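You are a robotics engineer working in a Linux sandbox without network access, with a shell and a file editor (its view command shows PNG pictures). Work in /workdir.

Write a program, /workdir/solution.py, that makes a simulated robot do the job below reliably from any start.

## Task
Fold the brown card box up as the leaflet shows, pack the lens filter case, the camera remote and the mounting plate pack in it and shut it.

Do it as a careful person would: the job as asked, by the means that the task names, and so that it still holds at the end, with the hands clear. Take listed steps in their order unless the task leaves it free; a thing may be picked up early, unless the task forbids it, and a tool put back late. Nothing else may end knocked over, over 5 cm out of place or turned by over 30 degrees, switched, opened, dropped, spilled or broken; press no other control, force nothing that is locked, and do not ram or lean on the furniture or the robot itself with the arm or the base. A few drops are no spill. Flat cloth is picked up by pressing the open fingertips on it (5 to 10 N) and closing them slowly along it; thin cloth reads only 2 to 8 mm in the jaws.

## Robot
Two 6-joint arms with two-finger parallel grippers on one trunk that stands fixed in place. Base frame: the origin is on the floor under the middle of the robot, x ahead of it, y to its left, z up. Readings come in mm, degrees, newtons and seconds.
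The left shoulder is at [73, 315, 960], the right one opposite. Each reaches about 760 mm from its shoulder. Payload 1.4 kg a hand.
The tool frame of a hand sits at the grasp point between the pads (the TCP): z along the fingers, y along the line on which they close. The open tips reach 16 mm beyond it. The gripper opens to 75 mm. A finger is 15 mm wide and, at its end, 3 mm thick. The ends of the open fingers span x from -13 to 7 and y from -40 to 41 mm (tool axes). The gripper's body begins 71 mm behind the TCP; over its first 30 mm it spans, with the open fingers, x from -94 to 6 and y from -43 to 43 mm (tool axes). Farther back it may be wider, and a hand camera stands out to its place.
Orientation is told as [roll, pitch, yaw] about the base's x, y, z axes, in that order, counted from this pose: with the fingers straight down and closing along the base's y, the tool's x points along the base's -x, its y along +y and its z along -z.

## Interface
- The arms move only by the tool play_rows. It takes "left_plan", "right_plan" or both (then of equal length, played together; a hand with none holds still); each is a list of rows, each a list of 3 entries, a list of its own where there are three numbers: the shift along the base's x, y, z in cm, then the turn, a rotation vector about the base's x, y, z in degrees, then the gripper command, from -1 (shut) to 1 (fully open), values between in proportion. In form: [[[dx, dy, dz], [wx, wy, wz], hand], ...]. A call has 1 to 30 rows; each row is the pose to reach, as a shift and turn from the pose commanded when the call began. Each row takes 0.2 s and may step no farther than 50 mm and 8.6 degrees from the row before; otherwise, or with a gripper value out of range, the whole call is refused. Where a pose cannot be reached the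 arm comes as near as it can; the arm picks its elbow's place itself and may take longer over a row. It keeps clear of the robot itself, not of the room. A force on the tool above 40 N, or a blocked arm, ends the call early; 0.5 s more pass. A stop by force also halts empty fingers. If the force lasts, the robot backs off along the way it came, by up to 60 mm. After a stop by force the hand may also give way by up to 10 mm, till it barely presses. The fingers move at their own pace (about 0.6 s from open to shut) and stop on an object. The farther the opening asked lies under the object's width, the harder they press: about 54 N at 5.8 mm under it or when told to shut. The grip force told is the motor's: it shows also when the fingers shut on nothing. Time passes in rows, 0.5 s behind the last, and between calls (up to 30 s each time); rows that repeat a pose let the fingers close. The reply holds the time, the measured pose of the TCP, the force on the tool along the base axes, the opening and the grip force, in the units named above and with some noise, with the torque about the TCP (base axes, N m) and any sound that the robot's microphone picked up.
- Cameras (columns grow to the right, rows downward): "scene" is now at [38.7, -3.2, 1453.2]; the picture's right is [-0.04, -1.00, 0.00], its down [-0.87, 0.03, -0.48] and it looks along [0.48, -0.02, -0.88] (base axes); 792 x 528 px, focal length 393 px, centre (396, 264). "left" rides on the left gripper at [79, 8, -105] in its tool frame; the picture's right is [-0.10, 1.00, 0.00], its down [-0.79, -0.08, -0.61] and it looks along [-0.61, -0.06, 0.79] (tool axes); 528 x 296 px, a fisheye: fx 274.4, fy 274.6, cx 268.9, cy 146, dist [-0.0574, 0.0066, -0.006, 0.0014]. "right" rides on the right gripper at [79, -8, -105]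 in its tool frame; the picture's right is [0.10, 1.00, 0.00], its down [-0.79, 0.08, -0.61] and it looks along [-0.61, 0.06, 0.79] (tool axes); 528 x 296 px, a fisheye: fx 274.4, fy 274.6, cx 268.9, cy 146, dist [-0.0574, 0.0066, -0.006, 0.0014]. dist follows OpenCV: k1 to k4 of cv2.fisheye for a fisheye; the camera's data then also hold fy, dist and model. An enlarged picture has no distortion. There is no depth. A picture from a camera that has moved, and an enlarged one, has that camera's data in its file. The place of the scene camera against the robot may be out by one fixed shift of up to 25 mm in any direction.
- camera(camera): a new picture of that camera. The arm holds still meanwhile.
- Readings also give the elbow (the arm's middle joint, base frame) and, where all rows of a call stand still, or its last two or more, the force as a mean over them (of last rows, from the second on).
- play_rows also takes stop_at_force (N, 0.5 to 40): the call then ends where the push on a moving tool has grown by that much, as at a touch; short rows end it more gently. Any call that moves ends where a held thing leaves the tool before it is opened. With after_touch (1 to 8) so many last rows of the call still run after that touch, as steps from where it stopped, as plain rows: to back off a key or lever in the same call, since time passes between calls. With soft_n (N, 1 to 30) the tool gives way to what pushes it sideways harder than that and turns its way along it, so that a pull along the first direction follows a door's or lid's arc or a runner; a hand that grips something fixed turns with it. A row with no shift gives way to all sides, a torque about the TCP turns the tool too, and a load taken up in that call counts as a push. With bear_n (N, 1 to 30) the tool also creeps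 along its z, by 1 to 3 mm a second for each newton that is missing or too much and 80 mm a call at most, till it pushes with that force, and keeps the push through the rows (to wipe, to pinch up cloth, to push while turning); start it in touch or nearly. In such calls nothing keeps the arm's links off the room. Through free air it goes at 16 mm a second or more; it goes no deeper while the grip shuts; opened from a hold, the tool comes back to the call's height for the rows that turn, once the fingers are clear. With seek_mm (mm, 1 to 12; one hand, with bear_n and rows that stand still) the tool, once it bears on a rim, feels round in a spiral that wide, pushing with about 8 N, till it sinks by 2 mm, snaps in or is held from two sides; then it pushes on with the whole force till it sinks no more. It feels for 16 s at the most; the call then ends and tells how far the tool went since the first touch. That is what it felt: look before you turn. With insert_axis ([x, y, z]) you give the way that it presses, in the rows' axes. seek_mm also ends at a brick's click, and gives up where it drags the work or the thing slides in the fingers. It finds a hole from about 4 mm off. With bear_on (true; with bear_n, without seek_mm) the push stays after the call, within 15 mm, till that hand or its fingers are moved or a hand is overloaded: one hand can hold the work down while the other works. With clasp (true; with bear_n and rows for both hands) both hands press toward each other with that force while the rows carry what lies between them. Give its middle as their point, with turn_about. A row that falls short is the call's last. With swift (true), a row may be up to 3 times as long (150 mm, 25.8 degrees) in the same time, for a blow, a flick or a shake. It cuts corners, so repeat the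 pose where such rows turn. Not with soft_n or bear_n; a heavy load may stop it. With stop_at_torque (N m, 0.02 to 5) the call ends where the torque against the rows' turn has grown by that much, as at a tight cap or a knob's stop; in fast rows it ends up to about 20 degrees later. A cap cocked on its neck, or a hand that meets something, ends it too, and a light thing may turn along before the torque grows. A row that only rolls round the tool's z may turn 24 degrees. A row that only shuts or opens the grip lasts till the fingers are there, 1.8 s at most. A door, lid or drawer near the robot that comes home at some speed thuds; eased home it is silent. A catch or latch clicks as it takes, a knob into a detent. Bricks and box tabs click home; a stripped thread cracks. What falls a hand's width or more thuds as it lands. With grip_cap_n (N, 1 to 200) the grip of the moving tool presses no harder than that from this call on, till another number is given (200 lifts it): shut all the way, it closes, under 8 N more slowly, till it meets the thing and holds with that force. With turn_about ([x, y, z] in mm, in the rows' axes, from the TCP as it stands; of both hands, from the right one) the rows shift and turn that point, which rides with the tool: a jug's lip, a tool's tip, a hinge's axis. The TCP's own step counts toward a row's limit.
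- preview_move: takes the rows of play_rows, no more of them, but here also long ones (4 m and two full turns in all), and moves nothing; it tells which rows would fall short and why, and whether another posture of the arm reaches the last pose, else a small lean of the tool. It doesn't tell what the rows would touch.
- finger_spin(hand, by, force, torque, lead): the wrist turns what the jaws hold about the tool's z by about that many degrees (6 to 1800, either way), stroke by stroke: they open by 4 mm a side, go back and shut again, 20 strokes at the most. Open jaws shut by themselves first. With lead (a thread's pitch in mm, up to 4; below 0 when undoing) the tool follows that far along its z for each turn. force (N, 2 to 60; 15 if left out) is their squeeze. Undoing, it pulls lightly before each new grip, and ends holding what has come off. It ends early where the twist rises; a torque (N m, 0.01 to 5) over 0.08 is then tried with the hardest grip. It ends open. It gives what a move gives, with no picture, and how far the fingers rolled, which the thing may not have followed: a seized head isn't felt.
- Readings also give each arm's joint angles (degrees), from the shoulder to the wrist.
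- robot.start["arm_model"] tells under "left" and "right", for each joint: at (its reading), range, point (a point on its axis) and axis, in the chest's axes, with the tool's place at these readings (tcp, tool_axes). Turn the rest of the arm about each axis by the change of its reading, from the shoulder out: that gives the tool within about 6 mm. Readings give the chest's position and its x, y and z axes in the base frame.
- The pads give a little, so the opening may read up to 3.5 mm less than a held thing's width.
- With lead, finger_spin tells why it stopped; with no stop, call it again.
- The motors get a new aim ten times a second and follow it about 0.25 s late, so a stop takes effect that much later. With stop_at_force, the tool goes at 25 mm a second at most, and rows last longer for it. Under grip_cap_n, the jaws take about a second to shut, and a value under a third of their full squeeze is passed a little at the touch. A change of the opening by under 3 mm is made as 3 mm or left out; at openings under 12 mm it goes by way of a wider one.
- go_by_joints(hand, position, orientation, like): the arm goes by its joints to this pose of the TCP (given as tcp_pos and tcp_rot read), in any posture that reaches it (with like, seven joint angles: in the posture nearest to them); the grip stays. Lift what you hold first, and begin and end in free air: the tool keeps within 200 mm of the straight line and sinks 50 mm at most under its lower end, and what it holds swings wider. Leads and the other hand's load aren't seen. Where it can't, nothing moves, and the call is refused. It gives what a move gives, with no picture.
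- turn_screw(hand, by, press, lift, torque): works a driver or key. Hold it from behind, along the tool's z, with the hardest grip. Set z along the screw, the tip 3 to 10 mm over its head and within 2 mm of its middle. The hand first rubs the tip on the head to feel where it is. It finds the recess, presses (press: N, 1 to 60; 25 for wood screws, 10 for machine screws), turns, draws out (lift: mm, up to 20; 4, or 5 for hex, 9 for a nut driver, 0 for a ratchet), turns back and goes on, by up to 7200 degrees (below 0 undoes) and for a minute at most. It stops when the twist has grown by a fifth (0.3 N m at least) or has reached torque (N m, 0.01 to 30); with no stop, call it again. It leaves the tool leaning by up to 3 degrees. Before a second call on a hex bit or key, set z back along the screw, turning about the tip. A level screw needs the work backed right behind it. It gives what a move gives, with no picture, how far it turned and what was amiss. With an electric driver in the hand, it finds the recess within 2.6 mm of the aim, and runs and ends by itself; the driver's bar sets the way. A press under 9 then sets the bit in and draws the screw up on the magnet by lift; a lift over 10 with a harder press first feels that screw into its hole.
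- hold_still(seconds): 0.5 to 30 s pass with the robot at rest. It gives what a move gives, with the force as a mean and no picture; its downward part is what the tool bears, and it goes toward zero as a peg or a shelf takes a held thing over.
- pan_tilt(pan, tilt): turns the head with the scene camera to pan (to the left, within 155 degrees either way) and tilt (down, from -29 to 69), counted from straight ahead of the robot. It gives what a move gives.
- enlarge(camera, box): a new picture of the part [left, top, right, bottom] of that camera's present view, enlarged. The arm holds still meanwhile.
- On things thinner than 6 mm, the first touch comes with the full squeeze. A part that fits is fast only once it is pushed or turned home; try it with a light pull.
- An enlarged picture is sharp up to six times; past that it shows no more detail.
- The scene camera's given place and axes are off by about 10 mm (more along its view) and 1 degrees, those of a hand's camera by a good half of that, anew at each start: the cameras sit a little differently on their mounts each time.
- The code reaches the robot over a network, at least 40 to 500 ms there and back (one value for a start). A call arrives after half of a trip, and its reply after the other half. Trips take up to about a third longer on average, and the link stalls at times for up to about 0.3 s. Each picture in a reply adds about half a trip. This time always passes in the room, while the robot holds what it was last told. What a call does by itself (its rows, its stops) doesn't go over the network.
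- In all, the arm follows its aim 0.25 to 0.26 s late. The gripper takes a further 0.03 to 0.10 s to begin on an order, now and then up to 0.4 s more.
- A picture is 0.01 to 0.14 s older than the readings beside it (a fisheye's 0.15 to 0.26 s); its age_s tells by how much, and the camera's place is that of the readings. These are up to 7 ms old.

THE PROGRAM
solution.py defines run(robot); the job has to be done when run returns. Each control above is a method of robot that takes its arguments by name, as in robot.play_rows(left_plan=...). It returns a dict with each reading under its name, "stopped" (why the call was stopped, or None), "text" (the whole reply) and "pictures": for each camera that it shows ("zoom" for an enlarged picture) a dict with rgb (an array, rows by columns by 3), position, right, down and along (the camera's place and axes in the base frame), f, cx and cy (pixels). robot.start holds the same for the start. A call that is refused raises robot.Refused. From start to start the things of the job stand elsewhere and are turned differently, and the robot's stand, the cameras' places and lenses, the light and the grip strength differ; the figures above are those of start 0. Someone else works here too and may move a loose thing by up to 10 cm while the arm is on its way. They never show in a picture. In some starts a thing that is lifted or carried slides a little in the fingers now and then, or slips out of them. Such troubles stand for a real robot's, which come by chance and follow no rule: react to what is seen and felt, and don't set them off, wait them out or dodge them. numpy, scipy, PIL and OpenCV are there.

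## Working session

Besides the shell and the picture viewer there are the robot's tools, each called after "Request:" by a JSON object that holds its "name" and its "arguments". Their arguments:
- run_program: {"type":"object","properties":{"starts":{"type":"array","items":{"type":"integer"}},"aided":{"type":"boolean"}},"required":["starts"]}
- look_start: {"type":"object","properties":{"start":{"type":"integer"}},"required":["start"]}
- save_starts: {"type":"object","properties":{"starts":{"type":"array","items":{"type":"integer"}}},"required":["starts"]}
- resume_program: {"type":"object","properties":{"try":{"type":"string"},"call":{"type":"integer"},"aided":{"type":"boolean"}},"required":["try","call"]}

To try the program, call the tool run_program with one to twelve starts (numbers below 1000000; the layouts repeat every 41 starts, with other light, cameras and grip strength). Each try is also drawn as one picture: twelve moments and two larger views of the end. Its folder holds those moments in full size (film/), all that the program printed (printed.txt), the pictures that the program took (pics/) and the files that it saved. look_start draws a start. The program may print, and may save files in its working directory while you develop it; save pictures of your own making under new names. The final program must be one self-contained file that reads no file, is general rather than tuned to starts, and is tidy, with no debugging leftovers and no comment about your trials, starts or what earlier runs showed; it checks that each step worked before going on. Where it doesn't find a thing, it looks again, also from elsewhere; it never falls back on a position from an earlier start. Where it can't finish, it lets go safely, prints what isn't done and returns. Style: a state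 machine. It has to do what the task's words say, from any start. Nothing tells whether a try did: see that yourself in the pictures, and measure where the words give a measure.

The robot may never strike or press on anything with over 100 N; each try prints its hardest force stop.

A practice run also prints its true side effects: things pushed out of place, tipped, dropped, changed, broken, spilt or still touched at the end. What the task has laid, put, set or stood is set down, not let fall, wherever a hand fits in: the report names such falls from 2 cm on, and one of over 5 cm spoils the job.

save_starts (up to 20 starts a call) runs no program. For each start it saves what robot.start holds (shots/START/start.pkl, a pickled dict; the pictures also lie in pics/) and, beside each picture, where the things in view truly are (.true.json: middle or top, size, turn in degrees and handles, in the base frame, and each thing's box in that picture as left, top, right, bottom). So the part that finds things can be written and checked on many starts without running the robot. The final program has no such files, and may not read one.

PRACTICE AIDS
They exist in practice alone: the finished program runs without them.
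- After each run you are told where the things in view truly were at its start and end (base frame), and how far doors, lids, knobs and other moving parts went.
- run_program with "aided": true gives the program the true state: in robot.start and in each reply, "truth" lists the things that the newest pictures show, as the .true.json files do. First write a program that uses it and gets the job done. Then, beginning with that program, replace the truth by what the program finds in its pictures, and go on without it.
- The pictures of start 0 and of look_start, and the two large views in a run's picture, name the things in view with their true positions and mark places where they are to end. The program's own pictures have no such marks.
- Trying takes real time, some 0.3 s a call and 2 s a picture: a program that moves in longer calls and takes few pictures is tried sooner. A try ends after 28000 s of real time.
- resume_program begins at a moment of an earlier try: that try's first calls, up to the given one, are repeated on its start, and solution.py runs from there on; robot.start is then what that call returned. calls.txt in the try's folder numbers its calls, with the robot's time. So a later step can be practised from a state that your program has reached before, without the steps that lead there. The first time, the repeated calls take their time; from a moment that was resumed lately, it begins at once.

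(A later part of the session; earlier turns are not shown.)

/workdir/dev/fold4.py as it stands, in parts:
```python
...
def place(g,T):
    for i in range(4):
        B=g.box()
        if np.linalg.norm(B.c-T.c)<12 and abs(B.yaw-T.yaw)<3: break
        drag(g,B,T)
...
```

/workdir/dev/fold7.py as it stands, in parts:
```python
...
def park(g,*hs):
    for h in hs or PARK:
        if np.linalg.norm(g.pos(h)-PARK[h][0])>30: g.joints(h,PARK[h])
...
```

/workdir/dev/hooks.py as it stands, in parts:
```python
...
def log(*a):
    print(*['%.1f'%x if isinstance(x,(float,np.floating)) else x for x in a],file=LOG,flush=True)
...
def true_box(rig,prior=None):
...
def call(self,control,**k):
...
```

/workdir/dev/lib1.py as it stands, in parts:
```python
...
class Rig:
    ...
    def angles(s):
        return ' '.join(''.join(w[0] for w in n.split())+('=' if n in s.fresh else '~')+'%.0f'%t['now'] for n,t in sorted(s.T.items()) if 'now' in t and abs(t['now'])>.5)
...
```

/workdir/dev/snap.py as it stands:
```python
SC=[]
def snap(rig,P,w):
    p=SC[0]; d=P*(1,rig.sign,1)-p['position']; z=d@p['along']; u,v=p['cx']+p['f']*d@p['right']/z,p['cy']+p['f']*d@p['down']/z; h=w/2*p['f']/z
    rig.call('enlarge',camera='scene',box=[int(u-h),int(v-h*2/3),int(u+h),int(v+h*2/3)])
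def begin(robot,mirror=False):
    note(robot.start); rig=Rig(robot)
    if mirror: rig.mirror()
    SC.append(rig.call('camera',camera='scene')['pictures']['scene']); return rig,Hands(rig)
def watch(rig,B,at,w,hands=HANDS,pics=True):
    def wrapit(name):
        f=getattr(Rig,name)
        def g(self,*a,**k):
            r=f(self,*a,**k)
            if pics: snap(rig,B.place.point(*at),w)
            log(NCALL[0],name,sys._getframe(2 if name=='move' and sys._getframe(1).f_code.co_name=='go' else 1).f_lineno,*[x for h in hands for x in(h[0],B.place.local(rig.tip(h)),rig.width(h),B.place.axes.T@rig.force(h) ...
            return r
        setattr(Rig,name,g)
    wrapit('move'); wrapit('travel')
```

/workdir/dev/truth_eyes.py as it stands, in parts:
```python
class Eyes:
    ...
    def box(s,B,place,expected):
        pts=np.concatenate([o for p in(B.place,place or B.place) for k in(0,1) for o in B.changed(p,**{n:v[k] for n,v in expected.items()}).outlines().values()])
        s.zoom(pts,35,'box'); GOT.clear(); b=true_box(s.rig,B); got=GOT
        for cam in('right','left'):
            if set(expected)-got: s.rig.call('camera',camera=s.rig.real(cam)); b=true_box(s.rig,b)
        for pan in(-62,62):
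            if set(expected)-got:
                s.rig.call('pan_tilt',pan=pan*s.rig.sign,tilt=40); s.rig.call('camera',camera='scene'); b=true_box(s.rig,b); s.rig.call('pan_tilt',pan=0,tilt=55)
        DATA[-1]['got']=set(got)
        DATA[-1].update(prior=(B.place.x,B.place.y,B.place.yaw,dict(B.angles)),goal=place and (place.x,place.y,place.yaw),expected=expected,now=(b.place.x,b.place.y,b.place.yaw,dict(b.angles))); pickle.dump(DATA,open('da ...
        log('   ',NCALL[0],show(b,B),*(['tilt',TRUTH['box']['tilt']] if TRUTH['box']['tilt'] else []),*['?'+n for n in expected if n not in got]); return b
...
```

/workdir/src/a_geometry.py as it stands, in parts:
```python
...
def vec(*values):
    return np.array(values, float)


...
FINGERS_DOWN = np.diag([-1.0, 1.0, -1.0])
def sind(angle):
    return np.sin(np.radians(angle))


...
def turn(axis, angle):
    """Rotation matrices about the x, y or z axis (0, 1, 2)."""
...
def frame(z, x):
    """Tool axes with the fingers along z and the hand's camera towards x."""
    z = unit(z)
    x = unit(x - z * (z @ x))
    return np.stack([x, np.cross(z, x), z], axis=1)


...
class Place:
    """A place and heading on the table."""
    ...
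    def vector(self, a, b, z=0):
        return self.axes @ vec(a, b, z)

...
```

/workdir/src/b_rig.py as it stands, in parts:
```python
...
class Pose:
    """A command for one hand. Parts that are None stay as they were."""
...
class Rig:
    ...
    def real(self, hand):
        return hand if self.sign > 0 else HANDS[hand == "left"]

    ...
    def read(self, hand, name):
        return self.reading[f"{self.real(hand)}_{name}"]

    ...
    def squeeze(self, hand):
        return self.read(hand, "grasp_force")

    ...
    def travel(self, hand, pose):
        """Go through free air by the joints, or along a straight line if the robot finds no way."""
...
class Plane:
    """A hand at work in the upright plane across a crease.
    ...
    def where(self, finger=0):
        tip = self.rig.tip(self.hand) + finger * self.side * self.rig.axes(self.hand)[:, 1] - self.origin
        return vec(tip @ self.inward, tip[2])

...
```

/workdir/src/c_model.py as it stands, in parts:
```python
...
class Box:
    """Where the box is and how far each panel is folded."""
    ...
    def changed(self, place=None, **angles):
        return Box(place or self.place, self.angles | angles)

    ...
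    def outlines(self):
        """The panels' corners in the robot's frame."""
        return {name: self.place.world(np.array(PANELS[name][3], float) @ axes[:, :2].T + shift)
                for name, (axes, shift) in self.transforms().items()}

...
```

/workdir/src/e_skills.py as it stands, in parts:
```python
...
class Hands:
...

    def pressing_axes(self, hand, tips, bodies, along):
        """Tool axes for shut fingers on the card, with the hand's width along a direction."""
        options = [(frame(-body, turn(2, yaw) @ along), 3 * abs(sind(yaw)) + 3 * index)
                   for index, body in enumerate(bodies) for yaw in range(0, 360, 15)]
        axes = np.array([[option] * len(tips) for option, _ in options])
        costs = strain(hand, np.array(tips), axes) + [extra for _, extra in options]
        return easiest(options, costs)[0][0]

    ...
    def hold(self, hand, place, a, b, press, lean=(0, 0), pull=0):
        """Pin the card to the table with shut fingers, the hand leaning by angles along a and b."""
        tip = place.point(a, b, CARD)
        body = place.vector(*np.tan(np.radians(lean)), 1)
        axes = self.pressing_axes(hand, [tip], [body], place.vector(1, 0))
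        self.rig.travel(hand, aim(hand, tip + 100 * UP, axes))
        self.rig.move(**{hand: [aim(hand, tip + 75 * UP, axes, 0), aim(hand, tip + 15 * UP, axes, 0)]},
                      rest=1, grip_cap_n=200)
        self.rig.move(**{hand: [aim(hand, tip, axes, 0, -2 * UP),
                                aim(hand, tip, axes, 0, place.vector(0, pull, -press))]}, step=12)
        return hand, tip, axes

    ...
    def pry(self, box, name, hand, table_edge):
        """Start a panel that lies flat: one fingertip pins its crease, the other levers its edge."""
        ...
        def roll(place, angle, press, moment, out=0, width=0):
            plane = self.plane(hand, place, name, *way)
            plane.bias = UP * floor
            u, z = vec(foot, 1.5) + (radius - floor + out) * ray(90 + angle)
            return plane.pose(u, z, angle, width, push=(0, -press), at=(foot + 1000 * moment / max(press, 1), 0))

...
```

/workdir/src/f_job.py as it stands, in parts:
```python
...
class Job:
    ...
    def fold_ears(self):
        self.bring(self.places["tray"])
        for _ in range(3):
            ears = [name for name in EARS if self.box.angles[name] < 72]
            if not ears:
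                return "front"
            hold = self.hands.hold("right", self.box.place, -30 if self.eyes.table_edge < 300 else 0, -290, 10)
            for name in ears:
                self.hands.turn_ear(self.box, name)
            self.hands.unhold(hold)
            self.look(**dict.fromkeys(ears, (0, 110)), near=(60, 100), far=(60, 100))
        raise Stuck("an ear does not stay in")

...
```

View /workdir/view/a.png

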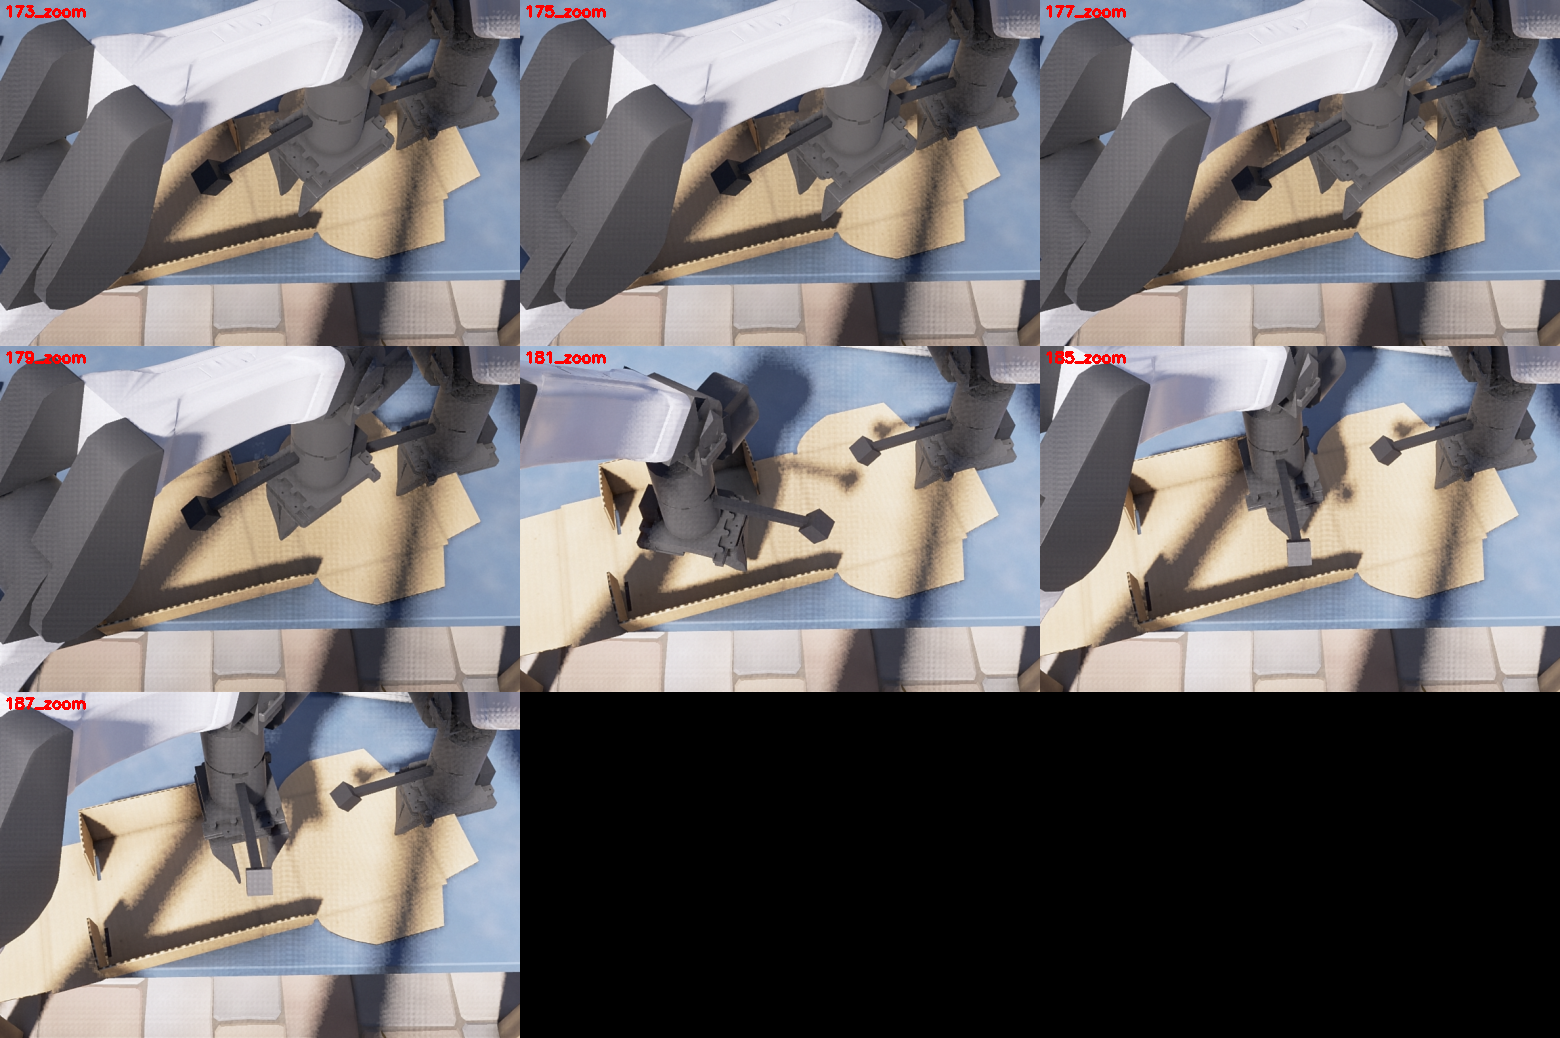

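```bash
cd /workdir; python - <<'E'
p='src/e_skills.py'; s=open(p).read()
s=s.replace('''    def pressing_axes(self, hand, tips, bodies, along):
        """Tool axes for shut fingers on the card, with the hand's width along a direction."""
        options = [(frame(-body, turn(2, yaw) @ along), 3 * abs(sind(yaw)) + 3 * index)
''','''    def pressing_axes(self, hand, tips, bodies, along, strict=3):
        """Tool axes for shut fingers on the card, with the hand's width along a direction."""
        options = [(frame(-body, turn(2, yaw) @ along), strict * abs(sind(yaw)) + 3 * index)
''').replace("axes = self.pressing_axes(hand, [tip], [body], place.vector(1, 0))","axes = self.pressing_axes(hand, [tip], [body], place.vector(1, 0), 25)")
open(p,'w').write(s)
p='src/f_job.py'; s=open(p).read()
s=s.replace('''hold = self.hands.hold("right", self.box.place, -30 if self.eyes.table_edge < 300 else 0, -290, 10)''','''hold = self.hands.hold("right", self.box.place, 0, -305, 10, lean=(0, -25))''')
open(p,'w').write(s)
p='dev/truth_eyes.py'; s=open(p).read()
a=s.index("        for cam in('right','left'):"); b=s.index("        DATA[-1]['got']")
s=s[:a]+"""        for n in list(expected)*2:
            if n not in got:
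                c=b.changed(**{n:np.mean(expected[n])}).outlines()[n].mean(0); h='right' if c[1]<110 else 'left'; s.alt=1-getattr(s,'alt',0)
                s.rig.travel(h,Pose(vec(np.clip(c[0]-90-40*s.alt,230,420),min(c[1]-30,-10) if h=='right' else c[1],max(900,min(c[2]+110,960))+(130 if b.angles['back']>20 or 'back' in expected else 0)*0.6),FINGERS_DOWN))
                s.rig.call('camera',camera=s.rig.real(h)); b=true_box(s.rig,b); s.rig.park()
"""+s[b:]
open(p,'w').write(s)
E
tools/mk dev/truth_eyes.py; grep -n "def hold" -B1 -A12 dev/fold7.py | cut -c1-180 | tail -20;  grep -n "hold(g" dev/fold9.py dev/fold10.py | cut -c1-200
```

```text
51-    if grasp(C,g.T[name]['now']): over(C,ph1,hold)
52:def hold(g,h,a,b,P=10,lean=(0,0),F=(0,0),z=3):
53-    """press shut fingers on the blank at (a,b); lean: where the body leans to, box axes, degrees"""
54-    B=g.box(); pt=B.P(a,b,z); o=[]
55-    zt=unit(-UP-B.V(np.tan(np.radians(lean[0])),np.tan(np.radians(lean[1])),0))
56-    for yaw in range(0,360,15):
57-        R=frame(zt,B.V(cosd(yaw),sind(yaw),0)); m,am=reach(h,[(pt-16*zt,R)])
58-        if m>3: o.append((am+max(0,20-m)*.3+3*abs(sind(yaw)),yaw,R))
59-    _,yaw,R=min(o,key=lambda x:x[0])
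60-    g.joints(h,aim(h,pt+UP*90,R,0))
61-    g.move(**{h:[aim(h,pt+UP*15,R,0)]},hold=1)
62-    g.move(**{h:[aim(h,pt,R,0,F=-UP*2),aim(h,pt,R,0,F=-UP*P+B.V(*F,0))]},step=12)
63-    log('hold',h,yaw,B.of(g.pt(h)),g.F(h))
64-    return pt,R
dev/fold9.py:47:    H=hold(g,'right',-30,-290,10)
dev/fold9.py:49:    unhold(g,'right',H); look(g)
dev/fold9.py:71:    H=hold(g,'right',-30,-290,10)
dev/fold9.py:73:    unhold(g,'right',H); look(g)
dev/fold9.py:87:    H=hold(g,'right',0,-15,18,(-5,-25),F=(0,3)); s2=wall(g); s2.bias=s.bias; s=s2
dev/fold10.py:7:    H=hold(g,'left',0,25,12,(0,15))
dev/fold10.py:26:    unhold(g,'left',H); look(g,700)
dev/fold10.py:37:    H=hold(g,'left',0,25,12,(0,15))
dev/fold10.py:57:    unhold(g,'left',H); look(g,700)
dev/fold10.py:60:    H=hold(g,'left',0,25,12,(0,25))
dev/fold10.py:70:    unhold(g,'left',H); look(g,700)
dev/fold10.py:107:    H=hold(g,'left',0,25,12,(0,25))
dev/fold10.py:125:    unhold(g,'left',H); look(g,700)
dev/fold10.py:128:    H=hold(g,'left',0,25,10,(0,25))
```

Request:
{"name": "run_program", "arguments": {"starts": [0,5,6,8], "aided": true}}

```text
start 0: the program ran to its end; ended at 1081 s after 670 calls; force stops 2, the hardest at 40 N; side effects: none; picture: runs/074_start0/film.png
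truly, at the start (base frame, mm): brown card box middle [519.0, 156.0, 741.0], turned -172.0 degrees; lens filter case middle [445.0, 439.0, 748.0], turned -167.0 degrees; brown card box inside top [519.0, 154.0, 743.0], turned -172.0 degrees; camera remote middle [647.0, 448.0, 748.0], turned 176.0 degrees; mounting plate pack middle [424.0, -384.0, 748.0], turned 142.0 degrees; brown card box right back ear middle [416.0, 22.0, 741.0], turned to 0.0 degrees (shut 90.0, open 0.0); brown card box right side middle [399.0, 139.0, 741.0], turned to -0.0 degrees (shut 90.0, open 0.0); brown card box right lid wing middle [444.0, -98.0, 741.0], turned to 0.0 degrees (shut 90.0, open 0.0); brown card box back wall middle [536.0, 36.0, 741.0], turned to -0.0 degrees (shut 90.0, open 0.0); brown card box right front ear middle [382.0, 255.0, 741.0], turned to -0.0 degrees (shut 90.0, open 0.0); brown card box lid middle [552.0, -79.0, 741.0], turned to 0.0 degrees (shut 90.0, open 0.0); brown card box lid flap middle [568.0, -189.0, 741.0], turned to 0.0 degrees (shut 90.0, open 0.0); brown card box inner wall middle [492.0, 341.0, 741.0], turned to -0.0 degrees (shut 90.0, open 0.0); brown card box front wall middle [501.0, 276.0, 741.0], turned to -0.0 degrees (shut 90.0, open 0.0); brown card box wall top middle [497.0, 309.0, 741.0], turned to -0.0 degrees (shut 90.0, open 0.0); brown card box left back ear middle [655.0, 57.0, 741.0], turned to 0.0 degrees (shut 90.0, open 0.0)
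truly, at the end (base frame, mm): brown card box middle [435.0, 140.0, 741.0], turned -179.0 degrees; lens filter case middle [383.0, 143.0, 751.0], turned -88.0 degrees; brown card box inside top [435.0, 138.0, 743.0], turned -179.0 degrees; camera remote middle [456.0, 174.0, 751.0], turned 92.0 degrees; mounting plate pack middle [410.0, -449.0, 748.0], turned 156.0 degrees; brown card box wall top middle [433.0, 228.0, 801.0], turned to 87.8 degrees (shut 90.0, open 0.0); brown card box front wall middle [433.0, 232.0, 771.0], turned to 89.5 degrees (shut 90.0, open 0.0); brown card box inner wall middle [434.0, 225.0, 772.0], turned to 91.5 degrees (shut 90.0, open 0.0); brown card box right side middle [344.0, 138.0, 771.0], turned to 90.7 degrees (shut 90.0, open 0.0); brown card box lid flap middle [439.0, -111.0, 916.0], turned to 80.2 degrees (shut 90.0, open 0.0)
truly, parts that move: brown card box right back ear turns from 90 (shut) to 0 (open) degrees: 0 at the start, -1.7 to 148.8 on the way, 87.2 at the end; brown card box right side turns from 90 (shut) to 0 (open) degrees: -0 at the start, -0 to 135.7 on the way, 90.7 at the end; brown card box right lid wing turns from 90 (shut) to 0 (open) degrees: 0 at the start, 0 to 158.8 on the way, 93.4 at the end; brown card box back wall turns from 90 (shut) to 0 (open) degrees: -0 at the start, -0.7 to 34.5 on the way, 34.2 at the end; brown card box right front ear turns from 90 (shut) to 0 (open) degrees: -0 at the start, -1.7 to 147.4 on the way, 89.6 at the end; brown card box lid turns from 90 (shut) to 0 (open) degrees: 0 at the start, -1.3 to 28.2 on the way, 9.8 at the end; brown card box lid flap turns from 90 (shut) to 0 (open) degrees: 0 at the start, 0 to 137.2 on the way, 80.2 at the end; brown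 card box inner wall turns from 90 (shut) to 0 (open) degrees: -0 at the start, -0.2 to 121 on the way, 91.5 at the end
Stopped: a thing does not get into the box. Not done: pack the things; shut the box.

start 5: the program ran to its end; ended at 945 s after 646 calls; force stops 1, the hardest at 40 N; side effects: none; picture: runs/074_start5/film.png
truly, at the start (base frame, mm): brown card box middle [410.0, 126.0, 741.0], turned 149.0 degrees; lens filter case middle [436.0, 457.0, 748.0], turned -75.0 degrees; brown card box inside top [409.0, 124.0, 743.0], turned 149.0 degrees; camera remote middle [343.0, 431.0, 748.0], turned -5.0 degrees; mounting plate pack middle [397.0, -493.0, 748.0], turned 132.0 degrees; brown card box lid middle [289.0, -78.0, 741.0], turned to 0.0 degrees (shut 90.0, open 0.0); brown card box right lid wing middle [193.0, -26.0, 741.0], turned to 0.0 degrees (shut 90.0, open 0.0); brown card box back wall middle [348.0, 21.0, 741.0], turned to -0.0 degrees (shut 90.0, open 0.0); brown card box right back ear middle [246.0, 86.0, 741.0], turned to 0.0 degrees (shut 90.0, open 0.0); brown card box left lid wing middle [382.0, -138.0, 741.0], turned to 0.0 degrees (shut 90.0, open 0.0); brown card box lid flap middle [233.0, -174.0, 741.0], turned to 0.0 degrees (shut 90.0, open 0.0); brown card box left back ear middle [454.0, -37.0, 741.0], turned to 0.0 degrees (shut 90.0, open 0.0); brown card box right side middle [306.0, 188.0, 741.0], turned to 0.0 degrees (shut 90.0, open 0.0); brown card box right front ear middle [366.0, 289.0, 741.0], turned to -0.0 degrees (shut 90.0, open 0.0); brown card box left side middle [514.0, 64.0, 741.0], turned to -0.0 degrees (shut 90.0, open 0.0); brown card box front wall middle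 [472.0, 230.0, 741.0], turned to -0.0 degrees (shut 90.0, open 0.0)
truly, at the end (base frame, mm): brown card box middle [424.0, 133.0, 741.0], turned 178.0 degrees; lens filter case middle [374.0, 158.0, 751.0], turned -1.0 degrees; brown card box inside top [424.0, 132.0, 743.0], turned 178.0 degrees; camera remote middle [453.0, 169.0, 751.0], turned -92.0 degrees; mounting plate pack middle [382.0, -478.0, 748.0], turned 125.0 degrees; brown card box right front ear middle [365.0, 224.0, 772.0], turned to 89.6 degrees (shut 90.0, open 0.0); brown card box wall top middle [427.0, 222.0, 801.0], turned to 79.0 degrees (shut 90.0, open 0.0); brown card box front wall middle [427.0, 225.0, 771.0], turned to 89.6 degrees (shut 90.0, open 0.0); brown card box inner wall middle [427.0, 218.0, 773.0], turned to 100.1 degrees (shut 90.0, open 0.0); brown card box lid flap middle [416.0, -117.0, 916.0], turned to 79.7 degrees (shut 90.0, open 0.0); brown card box right side middle [332.0, 136.0, 771.0], turned to 88.9 degrees (shut 90.0, open 0.0)
truly, parts that move: brown card box lid turns from 90 (shut) to 0 (open) degrees: 0 at the start, -1.7 to 28.9 on the way, 10.2 at the end; brown card box right lid wing turns from 90 (shut) to 0 (open) degrees: 0 at the start, 0 to 159 on the way, 93.6 at the end; brown card box back wall turns from 90 (shut) to 0 (open) degrees: -0 at the start, -1.1 to 34.2 on the way, 34.2 at the end; brown card box right back ear turns from 90 (shut) to 0 (open) degrees: 0 at the start, -2.6 to 148.7 on the way, 87 at the end; brown card box left lid wing turns from 90 (shut) to 0 (open) degrees: 0 at the start, 0 to 152 on the way, 84.4 at the end; brown card box lid flap turns from 90 (shut) to 0 (open) degrees: 0 at the start, 0 to 136.7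 on the way, 79.7 at the end; brown card box left back ear turns from 90 (shut) to 0 (open) degrees: 0 at the start, -4.1 to 145.7 on the way, 85.2 at the end; brown card box right side turns from 90 (shut) to 0 (open) degrees: 0 at the start, 0 to 136.3 on the way, 88.9 at the end
Stopped: a thing does not get into the box. Not done: pack the things; shut the box.

start 6: the program ran to its end; ended at 1192 s after 702 calls; force stops 4, the hardest at 40 N; side effects: none; picture: runs/074_start6/film.png
truly, at the start (base frame, mm): brown card box middle [336.0, 125.0, 741.0], turned 177.0 degrees; lens filter case middle [558.0, 462.0, 748.0], turned -160.0 degrees; brown card box inside top [336.0, 124.0, 743.0], turned 177.0 degrees; camera remote middle [575.0, 281.0, 748.0], turned -9.0 degrees; mounting plate pack middle [239.0, -440.0, 748.0], turned 27.0 degrees; brown card box back wall middle [330.0, 4.0, 741.0], turned to -0.0 degrees (shut 90.0, open 0.0); brown card box lid middle [324.0, -112.0, 741.0], turned to 0.0 degrees (shut 90.0, open 0.0); brown card box right lid wing middle [213.0, -110.0, 741.0], turned to 0.0 degrees (shut 90.0, open 0.0); brown card box right back ear middle [209.0, 14.0, 741.0], turned to 0.0 degrees (shut 90.0, open 0.0); brown card box wall top middle [344.0, 279.0, 741.0], turned to -0.0 degrees (shut 90.0, open 0.0); brown card box inner wall middle [345.0, 312.0, 741.0], turned to -0.0 degrees (shut 90.0, open 0.0); brown card box front wall middle [342.0, 246.0, 741.0], turned to -0.0 degrees (shut 90.0, open 0.0); brown card box right front ear middle [221.0, 249.0, 741.0], turned to -0.0 degrees (shut 90.0, open 0.0); brown card box left lid wing middle [433.0, -121.0, 741.0], turned to 0.0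 degrees (shut 90.0, open 0.0); brown card box lid flap middle [318.0, -223.0, 741.0], turned to 0.0 degrees (shut 90.0, open 0.0); brown card box left back ear middle [451.0, 2.0, 741.0], turned to 0.0 degrees (shut 90.0, open 0.0)
truly, at the end (base frame, mm): brown card box middle [426.0, 128.0, 741.0], turned -180.0 degrees; lens filter case middle [372.0, 131.0, 751.0], turned -180.0 degrees; brown card box inside top [426.0, 126.0, 743.0], turned -180.0 degrees; camera remote middle [452.0, 156.0, 751.0], turned 90.0 degrees; mounting plate pack middle [291.0, -445.0, 748.0], turned 53.0 degrees; brown card box right front ear middle [363.0, 216.0, 772.0], turned to 89.6 degrees (shut 90.0, open 0.0); brown card box wall top middle [426.0, 217.0, 801.0], turned to 85.9 degrees (shut 90.0, open 0.0); brown card box front wall middle [426.0, 220.0, 771.0], turned to 89.5 degrees (shut 90.0, open 0.0); brown card box inner wall middle [426.0, 213.0, 772.0], turned to 93.4 degrees (shut 90.0, open 0.0); brown card box lid flap middle [426.0, -118.0, 919.0], turned to 81.2 degrees (shut 90.0, open 0.0); brown card box right side middle [334.0, 128.0, 771.0], turned to 89.0 degrees (shut 90.0, open 0.0); brown card box right lid wing middle [340.0, -59.0, 856.0], turned to 92.2 degrees (shut 90.0, open 0.0)
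truly, parts that move: brown card box back wall turns from 90 (shut) to 0 (open) degrees: -0 at the start, -1 to 35.4 on the way, 34.9 at the end; brown card box lid turns from 90 (shut) to 0 (open) degrees: 0 at the start, -1.1 to 30.2 on the way, 10.9 at the end; brown card box right lid wing turns from 90 (shut) to 0 (open) degrees: 0 at the start, 0 to 156 on the way, 92.2 at the end; brown card box right back ear turns from 90 (shut) to 0 (open) degrees: 0 at the start, -0.6 to 148.8 on the way, 87.1 at the end; brown card box wall top turns from 90 (shut) to 0 (open) degrees: -0 at the start, -0.7 to 87.1 on the way, 85.9 at the end; brown card box inner wall turns from 90 (shut) to 0 (open) degrees: -0 at the start, -0.1 to 121 on the way, 93.4 at the end; brown card box front wall turns from 90 (shut) to 0 (open) degrees: -0 at the start, -0.2 to 90.8 on the way, 89.5 at the end; brown card box right front ear turns from 90 (shut) to 0 (open) degrees: -0 at the start, -0.6 to 150.1 on the way, 89.6 at the end
Stopped: a thing does not get into the box. Not done: pack the things; shut the box.

start 8: the program ran to its end; ended at 737 s after 455 calls; force stops 0; side effects: none; picture: runs/074_start8/film.png
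truly, at the start (base frame, mm): brown card box middle [361.0, -64.0, 741.0], turned 15.0 degrees; lens filter case middle [334.0, 415.0, 748.0], turned -42.0 degrees; brown card box inside top [361.0, -63.0, 743.0], turned 15.0 degrees; camera remote middle [454.0, 312.0, 748.0], turned 98.0 degrees; mounting plate pack middle [373.0, -547.0, 748.0], turned -151.0 degrees; brown card box lid middle [301.0, 165.0, 741.0], turned to 0.0 degrees (shut 90.0, open 0.0); brown card box right lid wing middle [406.0, 197.0, 741.0], turned to 0.0 degrees (shut 90.0, open 0.0); brown card box left side middle [244.0, -95.0, 741.0], turned to 0.0 degrees (shut 90.0, open 0.0); brown card box front wall middle [392.0, -182.0, 741.0], turned to -0.0 degrees (shut 90.0, open 0.0); brown card box lid flap middle [272.0, 273.0, 741.0], turned to 0.0 degrees (shut 90.0, open 0.0); brown card box left front ear middle [274.0, -209.0, 741.0], turned to -0.0 degrees (shut 90.0, open 0.0); brown card box back wall middle [330.0, 53.0, 741.0], turned to -0.0 degrees (shut 90.0, open 0.0); brown card box wall top middle [401.0, -213.0, 741.0], turned to -0.0 degrees (shut 90.0, open 0.0); brown card box right back ear middle [448.0, 80.0, 741.0], turned to 0.0 degrees (shut 90.0, open 0.0); brown card box left back ear middle [214.0, 19.0, 741.0], turned to 0.0 degrees (shut 90.0, open 0.0); brown card box left lid wing middle [193.0, 141.0, 741.0], turned to 0.0 degrees (shut 90.0, open 0.0)
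truly, at the end (base frame, mm): brown card box middle [464.0, -47.0, 742.0], turned 14.0 degrees; lens filter case middle [334.0, 415.0, 748.0], turned -42.0 degrees; brown card box inside top [464.0, -45.0, 743.0], turned 14.0 degrees; camera remote middle [426.0, 391.0, 748.0], turned 97.0 degrees; mounting plate pack middle [373.0, -547.0, 748.0], turned -151.0 degrees; brown card box lid flap middle [382.0, 292.0, 742.0], turned to 0.6 degrees (shut 90.0, open 0.0); brown card box left lid wing middle [300.0, 161.0, 742.0], turned to 0.2 degrees (shut 90.0, open 0.0); brown card box lid middle [408.0, 184.0, 741.0], turned to 0.0 degrees (shut 90.0, open 0.0); brown card box left front ear middle [424.0, -148.0, 771.0], turned to 89.6 degrees (shut 90.0, open 0.0)
truly, parts that move: brown card box lid turns from 90 (shut) to 0 (open) degrees: 0 at the start, -0.1 to 1.3 on the way, 0 at the end; brown card box right lid wing turns from 90 (shut) to 0 (open) degrees: 0 at the start, 0 to 0.5 on the way, 0.5 at the end; brown card box left side turns from 90 (shut) to 0 (open) degrees: 0 at the start, 0 to 134.9 on the way, 89.1 at the end; brown card box front wall turns from 90 (shut) to 0 (open) degrees: -0 at the start, -0.2 to 90.7 on the way, 89.5 at the end; brown card box lid flap turns from 90 (shut) to 0 (open) degrees: 0 at the start, 0 to 0.8 on the way, 0.6 at the end; brown card box left front ear turns from 90 (shut) to 0 (open) degrees: -0 at the start, -0.7 to 153 on the way, 89.6 at the end; brown card box back wall turns from 90 (shut) to 0 (open) degrees: -0 at the start, -0.7 to 4.2 on the way, -0 at the end; brown card box wall top turns from 90 (shut) to 0 (open) degrees: -0 at the start, -0.5 to 90.3 on the way, 88.9 at the end
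Stopped: the near wing panel does not stay up. Not done: fold the lid's wings and flap; raise the back wall; pack the things; shut the box.
```

```bash
cd /workdir; for s in 0 8; do echo "=== $s"; cat runs/074_start$s/log.txt | cut -c1-170 | grep -v "^tips\|turn_ear [nf]" | awk 'f||/nf=/{f=1;print}'; done
```

```text
=== 0
    78 (417,146,13) n=79 nf=-1
  ! 94 go pry stopped in row 2 (left hand): the force on the tool passed its limit at 40 N (the readings are from after the stop)
78 pry far left 343.1 [-55 -1 0 c25]
    97 (410,142,14) f=12
97 pry far left 343.1 [-55 -1 0 c23]
    115 (404,138,16) f=21
  ! 124 go fold_over left hand out of reach, row 14 (row 14: joint 4 at its end (1 is at the shoulder); short by 13.0 mm and 0.0 degrees)
115 fold_over far left (410,140,10) -> True [-55 -1 0 c12]
    126 (417,131,13) f=80 ff=-1
    168 (404,138,15) n=80 nf=86 ff=90 fb=86 nb=87
168 pry inner left 343.1 [10 -1 0 c9]
    184 (404,136,15) c3=10
184 pry inner left 343.1 [10 -1 0 c9]
    199 (404,137,15) c3=17
199 lift_front -> True
    215 (409,135,16) c1=42 c3=43
215 carry (410,140,10) [35 -1 -30 c536]
    223 (408,144,13) 
  ! 235 go seat_tabs stopped in row 6 (left hand): the held thing left the tool
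  ! 240 go seat_tabs heard: click, click
  ! 246 unhold roll_front right hand out of reach, row 9 (row 9: the arm can't take that pose from this posture; short by 21.0 mm and 0.0 degrees)
223 roll_front -> True
    249 (409,144,14) nf=90 c2=89 c3=91
249 carry (558,50,-13) [35 -1 -30 c209]
    257 (555,56,-9) 
257 pry near wing right 343.1 [0 1 -30 c15]
    273 (558,61,-9) nw=13
273 pry near wing right 343.1 [0 1 -30 c15]
    288 (561,67,-9) nw=21
   moved mounting plate pack 66.0
    295 (561,67,-9) 
    mounting plate pack [422, -450, 0, 0]
296 fold_over near wing right (460,50,-13) -> True [-12 1 -20 c14]
    307 (456,57,-12) nw=78
307 flatten near wing right 158 [0 -1 10 c11]
    317 (456,57,-12) nw=94
  ! 332 go pry stopped in row 2 (right hand): the force on the tool passed its limit at 40 N (the readings are from after the stop)
317 pry far wing right 343.1 [25 1 0 c22]
    338 (450,61,-13) fw=13
338 fold_over far wing right (460,50,-13) -> True [25 1 0 c11]
    349 (446,51,-11) fw=81
349 flatten far wing right 158 [0 1 -10 c16]
    359 (445,52,-11) fw=91
359 carry (460,50,-13) [35 1 30 c31]
    366 (455,57,-10) 
366 pry flap right 343.1 [0 1 0 c9]
    380 (472,62,-12) fl=13
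380 carry (460,50,-13) [35 -1 -30 c87]
    388 (460,56,-9) 
388 pry flap right 343.1 [22 1 0 c10]
    404 (460,56,-9) fl=22
404 fold_over flap right (460,50,-13) -> True [22 1 10 c12]
    415 (454,57,-11) fw=86 fl=80
415 carry (435,130,0) [35 -1 -30 c83]
    423 (432,134,3) 
423 raise_back
    446 (435,139,1) c4=34 c5=10
451 pick lens filter case -> True
453 put lens filter case 80 -> True
    462 (435,139,1) 
    lens filter case [383, 142, 3, 0] [-52.   4.] 1
467 pick camera remote -> True
469 put camera remote 30 -> True
    478 (435,139,1) 
    camera remote [545, 423, 0, 0] [115. 282.] -26
483 pick camera remote -> True
485 put camera remote 80 -> True
    494 (435,140,1) 
    lens filter case [383, 143, 3, 0] [-52.   4.] 1
    camera remote [456, 174, 3, 0] [22. 34.] 1
499 pick mounting plate pack -> True
501 put mounting plate pack 30 -> True
    510 (435,140,1) 
    mounting plate pack [410, -447, 0, 0] [ -35. -586.] -37
515 pick mounting plate pack -> True
517 put mounting plate pack 30 -> True
    526 (435,140,1) 
    mounting plate pack [409, -450, 0, 0] [ -36. -589.] -36
531 pick mounting plate pack -> True
533 put mounting plate pack 30 -> True
    542 (435,140,1) 
    mounting plate pack [411, -451, 0, 0] [ -34. -590.] -33
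547 pick mounting plate pack -> True
549 put mounting plate pack 30 -> True
    558 (435,140,1) 
    mounting plate pack [411, -448, 0, 0] [ -34. -587.] -33
563 pick mounting plate pack -> True
565 put mounting plate pack 30 -> True
    574 (435,140,1) 
    mounting plate pack [412, -450, 0, 0] [ -33. -590.] -31
579 pick mounting plate pack -> True
581 put mounting plate pack 30 -> True
    590 (435,140,1) 
    mounting plate pack [410, -449, 0, 0] [ -35. -588.] -30
595 pick mounting plate pack -> True
597 put mounting plate pack 30 -> True
    606 (435,140,1) 
    mounting plate pack [413, -450, 0, 0] [ -32. -590.] -28
611 pick mounting plate pack -> True
613 put mounting plate pack 30 -> True
    622 (435,140,1) 
    mounting plate pack [409, -447, 0, 0] [ -36. -586.] -28
627 pick mounting plate pack -> True
629 put mounting plate pack 30 -> True
    638 (435,140,1) 
    mounting plate pack [409, -449, 0, 0] [ -36. -588.] -27
643 pick mounting plate pack -> True
645 put mounting plate pack 30 -> True
    654 (435,140,1) 
    mounting plate pack [410, -449, 0, 0] [ -35. -588.] -26
659 pick mounting plate pack -> True
661 put mounting plate pack 30 -> True
    670 (435,140,1) 
end 670
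=== 8
    213 (393,140,8) nf=90 ff=86 fb=88 nb=86
213 pry inner left 144.7 [0 -1 0 c8]
    230 (393,140,8) f=79 ff=88 c3=11
230 pry inner left 144.7 [0 -1 0 c8]
    247 (392,138,8) f=77 c3=18
  ! 256 go lift_front the right forearm leant on something, up to 9 N
  ! 257 lift_front g the right forearm leant on something, up to 8 N
  ! 258 go lift_front the left forearm leant on something, up to 8 N
247 lift_front -> True
    263 (392,135,7) c1=42 c3=45
  ! 279 go seat_tabs heard: click, click
263 roll_front -> True
    288 (392,135,7) ff=90 c2=89 c3=90
288 carry (450,50,-13) [35 -1 -30 c89]
    296 (455,48,-15) 
296 pry near wing right 144.7 [0 -1 0 c11]
    310 (458,46,-15) 
310 pry near wing right 144.7 [0 -1 0 c11]
    323 (462,44,-14) 
323 pry near wing right 144.7 [25 -1 10 c11]
    338 (465,43,-13) 
338 carry (450,50,-13) [35 1 30 c31]
    346 (461,48,-15) 
346 pry near wing right 144.7 [0 -1 0 c11]
    360 (465,45,-14) 
360 carry (450,50,-13) [35 1 30 c29]
    368 (461,46,-15) 
368 pry near wing right 144.7 [0 -1 0 c11]
    381 (464,44,-15) 
381 carry (450,50,-13) [35 1 30 c25]
    389 (460,46,-15) 
389 pry near wing right 144.7 [0 -1 0 c11]
    403 (463,45,-14) 
403 pry near wing right 144.7 [25 -1 10 c11]
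    417 (465,44,-14) 
417 carry (450,50,-13) [35 1 30 c28]
    425 (461,48,-14) 
425 pry near wing right 144.7 [25 -1 10 c11]
    440 (463,48,-14) 
440 pry near wing right 144.7 [25 -1 10 c11]
    455 (464,47,-14) 
end 455
```

```bash
cd /workdir; for s in 5 6; do echo "=== $s"; cat runs/074_start$s/log.txt | cut -c1-170 | grep -v "^tips\|turn_ear [nf]" | awk 'f||/nf=/{f=1;print}' | awk '/pick mount/{c++} c<2'; done; grep "!" runs/074_start[056]/log.txt | grep "40 N" | cut -c1-90
```

```text
=== 5
    205 (384,144,11) n=80 nf=88 ff=88 fb=85 nb=87
205 pry inner left 132.2 [0 -1 0 c8]
    220 (384,144,11) f=77 c3=7
220 pry inner left 132.2 [0 -1 0 c8]
    235 (385,142,11) f=75 c3=13
235 lift_front -> True
    251 (387,140,11) c1=43 c3=46
  ! 265 go seat_tabs stopped in row 2 (left hand): the force on the tool passed its limit at 40 N (the readings are from after the stop)
  ! 271 go seat_tabs heard: click, click
251 roll_front -> True
    276 (385,140,11) nf=90 ff=90 c2=79 c3=100
276 carry (450,50,-13) [35 -1 -30 c89]
    284 (455,53,-12) 
284 pry near wing right 132.2 [25 -1 10 c11]
    301 (456,54,-12) nw=13
301 fold_over near wing right (450,50,-13) -> True [-25 1 -20 c14]
    312 (467,47,-14) nw=79
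312 flatten near wing right 158 [0 -1 10 c11]
    322 (466,48,-15) nw=94
322 carry (450,50,-13) [35 1 30 c31]
    330 (456,53,-12) 
330 pry far wing right 132.2 [25 1 0 c22]
    351 (453,56,-14) fw=15
351 fold_over far wing right (450,50,-13) -> True [25 1 0 c10]
    362 (446,54,-13) fw=81
362 flatten far wing right 158 [0 1 -10 c15]
    372 (444,56,-13) fw=90
372 pry flap right 132.2 [0 1 0 c9]
    387 (452,59,-15) fw=84 fl=15
387 fold_over flap right (450,50,-13) -> True [0 1 10 c11]
    398 (465,49,-14) fl=80
398 carry (420,130,0) [35 -1 -30 c91]
    406 (421,129,0) 
406 raise_back
    429 (424,133,-2) c4=34 c5=10
434 pick lens filter case -> True
  ! 439 go put stopped in row 5 (left hand): the held thing left the tool
436 put lens filter case 80 -> True
    446 (424,133,-2) 
    lens filter case [374, 158, 3, 0] [-51.  23.] 1
451 pick camera remote -> True
453 put camera remote 80 -> True
    462 (424,133,-2) 
    camera remote [453, 169, 3, 0] [28. 37.] 0
467 pick mounting plate pack -> True
469 put mounting plate pack 30 -> True
    478 (424,133,-2) 
    mounting plate pack [396, -478, 0, 0] [  -7. -612.] 43
=== 6
    219 (378,145,11) nf=88 ff=89 fb=86 nb=86
219 pry inner left 169.9 [0 -1 0 c8]
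    237 (377,144,12) f=80 c3=11
237 pry inner left 169.9 [0 -1 0 c8]
    253 (377,146,12) c3=18
  ! 262 go lift_front the left forearm leant on something, up to 8 N
  ! 263 lift_front g the left forearm leant on something, up to 6 N
  ! 264 go lift_front the left forearm leant on something, up to 5 N
253 lift_front -> True
    269 (377,145,11) c1=45 c3=46
  ! 281 go seat_tabs stopped in row 3 (left hand): the held thing left the tool
  ! 282 go seat_tabs stopped in row 4 (left hand): the held thing left the tool
  ! 285 go seat_tabs heard: click, click
269 roll_front -> True
    292 (379,142,11) nf=90 c2=86 c3=93
292 carry (450,50,-13) [35 -1 -30 c89]
    300 (452,49,-13) 
300 pry near wing right 169.9 [0 -1 0 c11]
    313 (454,50,-12) nw=9
  ! 318 go pry stopped in row 4 (right hand): the force on the tool passed its limit at 40 N (the readings are from after the stop)
313 pry near wing right 169.9 [25 -1 10 c11]
    330 (454,50,-12) nw=19
  ! 335 go pinch stopped in row 2 (right hand): the force on the tool passed its limit at 40 N (the readings are from after the stop)
330 fold_over near wing right (450,50,-13) -> False [-25 1 -20 c14]
    338 (458,57,-11) nw=21
338 fold_over near wing right (450,50,-13) -> True [-25 1 -20 c14]
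    349 (453,57,-12) nw=80
349 flatten near wing right 158 [0 -1 10 c11]
    358 (454,57,-12) nw=93
358 pry far wing right 169.9 [25 1 0 c22]
    379 (452,58,-12) fb=85 fw=15
379 fold_over far wing right (450,50,-13) -> True [25 1 0 c11]
    390 (439,46,-10) fw=79
390 flatten far wing right 158 [0 1 -10 c16]
    400 (438,47,-10) fw=91
400 pry flap right 169.9 [0 1 0 c9]
    415 (454,71,-12) fw=85 fl=12
415 carry (450,50,-13) [35 1 30 c40]
    423 (455,54,-13) 
423 pry flap right 169.9 [0 1 0 c9]
    436 (454,52,-12) fw=83 fl=22
436 fold_over flap right (450,50,-13) -> True [0 1 10 c11]
    447 (438,49,-11) fl=81
447 carry (420,130,0) [35 -1 -30 c79]
    455 (424,130,0) 
455 raise_back
    478 (425,130,0) fb=86 c4=35 c5=11
483 pick lens filter case -> True
485 put lens filter case 80 -> True
    495 (425,128,0) 
    lens filter case [371, 130, 3, 0] [-54.   2.] 0
500 pick camera remote -> True
502 put camera remote 80 -> True
    512 (426,128,0) 
    lens filter case [372, 131, 3, 0] [-54.   3.] 0
    camera remote [452, 156, 3, 0] [26. 28.] 0
517 pick mounting plate pack -> True
519 put mounting plate pack 30 -> True
    527 (426,128,0) 
    mounting plate pack [265, -450, 0, 0] [-161. -578.] 29
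runs/074_start0/log.txt:  ! 94 go pry stopped in row 2 (left hand): the force on the tool 
runs/074_start0/log.txt:  ! 332 go pry stopped in row 2 (right hand): the force on the too
runs/074_start5/log.txt:  ! 265 go seat_tabs stopped in row 2 (left hand): the force on th
runs/074_start6/log.txt:  ! 124 go pry stopped in row 4 (left hand): the force on the tool
runs/074_start6/log.txt:  ! 130 go pry stopped in row 1 (left hand): the force on the tool
runs/074_start6/log.txt:  ! 318 go pry stopped in row 4 (right hand): the force on the too
runs/074_start6/log.txt:  ! 335 go pinch stopped in row 2 (right hand): the force on the t
```

```bash
cd /workdir; grep -c . runs/074_start8/calls.txt; sed -n '294,298p;246,249p' runs/074_start8/calls.txt; cat > dev/t_a.py <<'E'
def run(robot):
    rig,H=begin(robot,True)
    B=Box(Place(455,48,-15),{'near':90,'far':90,'near front ear':90,'far front ear':90,'far back ear':88,'near back ear':88,'front':90,'top':88,'inner':92})
    watch(rig,B,(-100,-255,20),200,('right',))
    pc=Plane.pressure_centre
    def p(s): r=pc(s); log('   centre',r,'roll',s.roll(),'where',s.where(),'squeeze',rig.squeeze(s.hand)); return r
    Plane.pressure_centre=p
    H.pry(B,'near wing','right',144)
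E
tools/mk dev/snap.py dev/t_a.py
```

```text
455
246 411.2 s go_by_joints
247 411.6 s enlarge
248 413.2 s go_by_joints
249 414.8 s play_rows
294 508.7 s play_rows
295 510.6 s go_by_joints
296 511.0 s enlarge
297 513.0 s go_by_joints
298 514.5 s play_rows
```

Request:
{"name": "resume_program", "arguments": {"try": "074_start8", "call": 296, "aided": true}}

```text
start 8: the program ran to its end; ended at 536 s after 27 calls; force stops 0; side effects: none; picture: runs/075_start8/film.png
truly, at the start (base frame, mm): brown card box middle [361.0, -64.0, 741.0], turned 15.0 degrees; lens filter case middle [334.0, 415.0, 748.0], turned -42.0 degrees; brown card box inside top [361.0, -63.0, 743.0], turned 15.0 degrees; camera remote middle [454.0, 312.0, 748.0], turned 98.0 degrees; mounting plate pack middle [373.0, -547.0, 748.0], turned -151.0 degrees; brown card box lid middle [301.0, 165.0, 741.0], turned to 0.0 degrees (shut 90.0, open 0.0); brown card box right lid wing middle [406.0, 197.0, 741.0], turned to 0.0 degrees (shut 90.0, open 0.0); brown card box left side middle [244.0, -95.0, 741.0], turned to 0.0 degrees (shut 90.0, open 0.0); brown card box front wall middle [392.0, -182.0, 741.0], turned to -0.0 degrees (shut 90.0, open 0.0); brown card box lid flap middle [272.0, 273.0, 741.0], turned to 0.0 degrees (shut 90.0, open 0.0); brown card box left front ear middle [274.0, -209.0, 741.0], turned to -0.0 degrees (shut 90.0, open 0.0); brown card box back wall middle [330.0, 53.0, 741.0], turned to -0.0 degrees (shut 90.0, open 0.0); brown card box wall top middle [401.0, -213.0, 741.0], turned to -0.0 degrees (shut 90.0, open 0.0); brown card box right back ear middle [448.0, 80.0, 741.0], turned to 0.0 degrees (shut 90.0, open 0.0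); brown card box left back ear middle [214.0, 19.0, 741.0], turned to 0.0 degrees (shut 90.0, open 0.0); brown card box left lid wing middle [193.0, 141.0, 741.0], turned to 0.0 degrees (shut 90.0, open 0.0)
truly, at the end (base frame, mm): brown card box middle [459.0, -47.0, 742.0], turned 14.0 degrees; lens filter case middle [334.0, 415.0, 748.0], turned -42.0 degrees; brown card box inside top [459.0, -45.0, 743.0], turned 14.0 degrees; camera remote middle [426.0, 391.0, 748.0], turned 97.0 degrees; mounting plate pack middle [373.0, -547.0, 748.0], turned -151.0 degrees; brown card box left lid wing middle [293.0, 160.0, 742.0], turned to 0.5 degrees (shut 90.0, open 0.0); brown card box lid middle [401.0, 183.0, 741.0], turned to 0.0 degrees (shut 90.0, open 0.0); brown card box lid flap middle [374.0, 291.0, 742.0], turned to 0.7 degrees (shut 90.0, open 0.0); brown card box left back ear middle [376.0, 25.0, 771.0], turned to 85.8 degrees (shut 90.0, open 0.0); brown card box back wall middle [429.0, 71.0, 742.0], turned to -0.0 degrees (shut 90.0, open 0.0); brown card box right lid wing middle [507.0, 214.0, 742.0], turned to 0.5 degrees (shut 90.0, open 0.0); brown card box right back ear middle [498.0, 55.0, 771.0], turned to 87.4 degrees (shut 90.0, open 0.0); brown card box left side middle [370.0, -69.0, 771.0], turned to 89.1 degrees (shut 90.0, open 0.0); brown card box right side middle [548.0, -24.0, 771.0], turned to 89.3 degrees (shut 90.0, open 0.0); brown card box left front ear middle [420.0, -148.0, 771.0], turned to 89.6 degrees (shut 90.0, open 0.0); brown card box inner wall middle [480.0, -129.0, 772.0], turned to 90.3 degrees (shut 90.0, open 0.0)
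truly, parts that move: brown card box lid turns from 90 (shut) to 0 (open) degrees: 0 at the start, -0.1 to 1.3 on the way, 0 at the end; brown card box right lid wing turns from 90 (shut) to 0 (open) degrees: 0 at the start, 0 to 0.5 on the way, 0.5 at the end; brown card box left side turns from 90 (shut) to 0 (open) degrees: 0 at the start, 0 to 134.9 on the way, 89.1 at the end; brown card box front wall turns from 90 (shut) to 0 (open) degrees: -0 at the start, -0.2 to 90.7 on the way, 89.5 at the end; brown card box lid flap turns from 90 (shut) to 0 (open) degrees: 0 at the start, 0 to 0.8 on the way, 0.7 at the end; brown card box left front ear turns from 90 (shut) to 0 (open) degrees: -0 at the start, -0.7 to 153 on the way, 89.6 at the end; brown card box back wall turns from 90 (shut) to 0 (open) degrees: -0 at the start, -0.7 to 4.2 on the way, -0 at the end; brown card box wall top turns from 90 (shut) to 0 (open) degrees: -0 at the start, -0.5 to 90.3 on the way, 89.1 at the end
```

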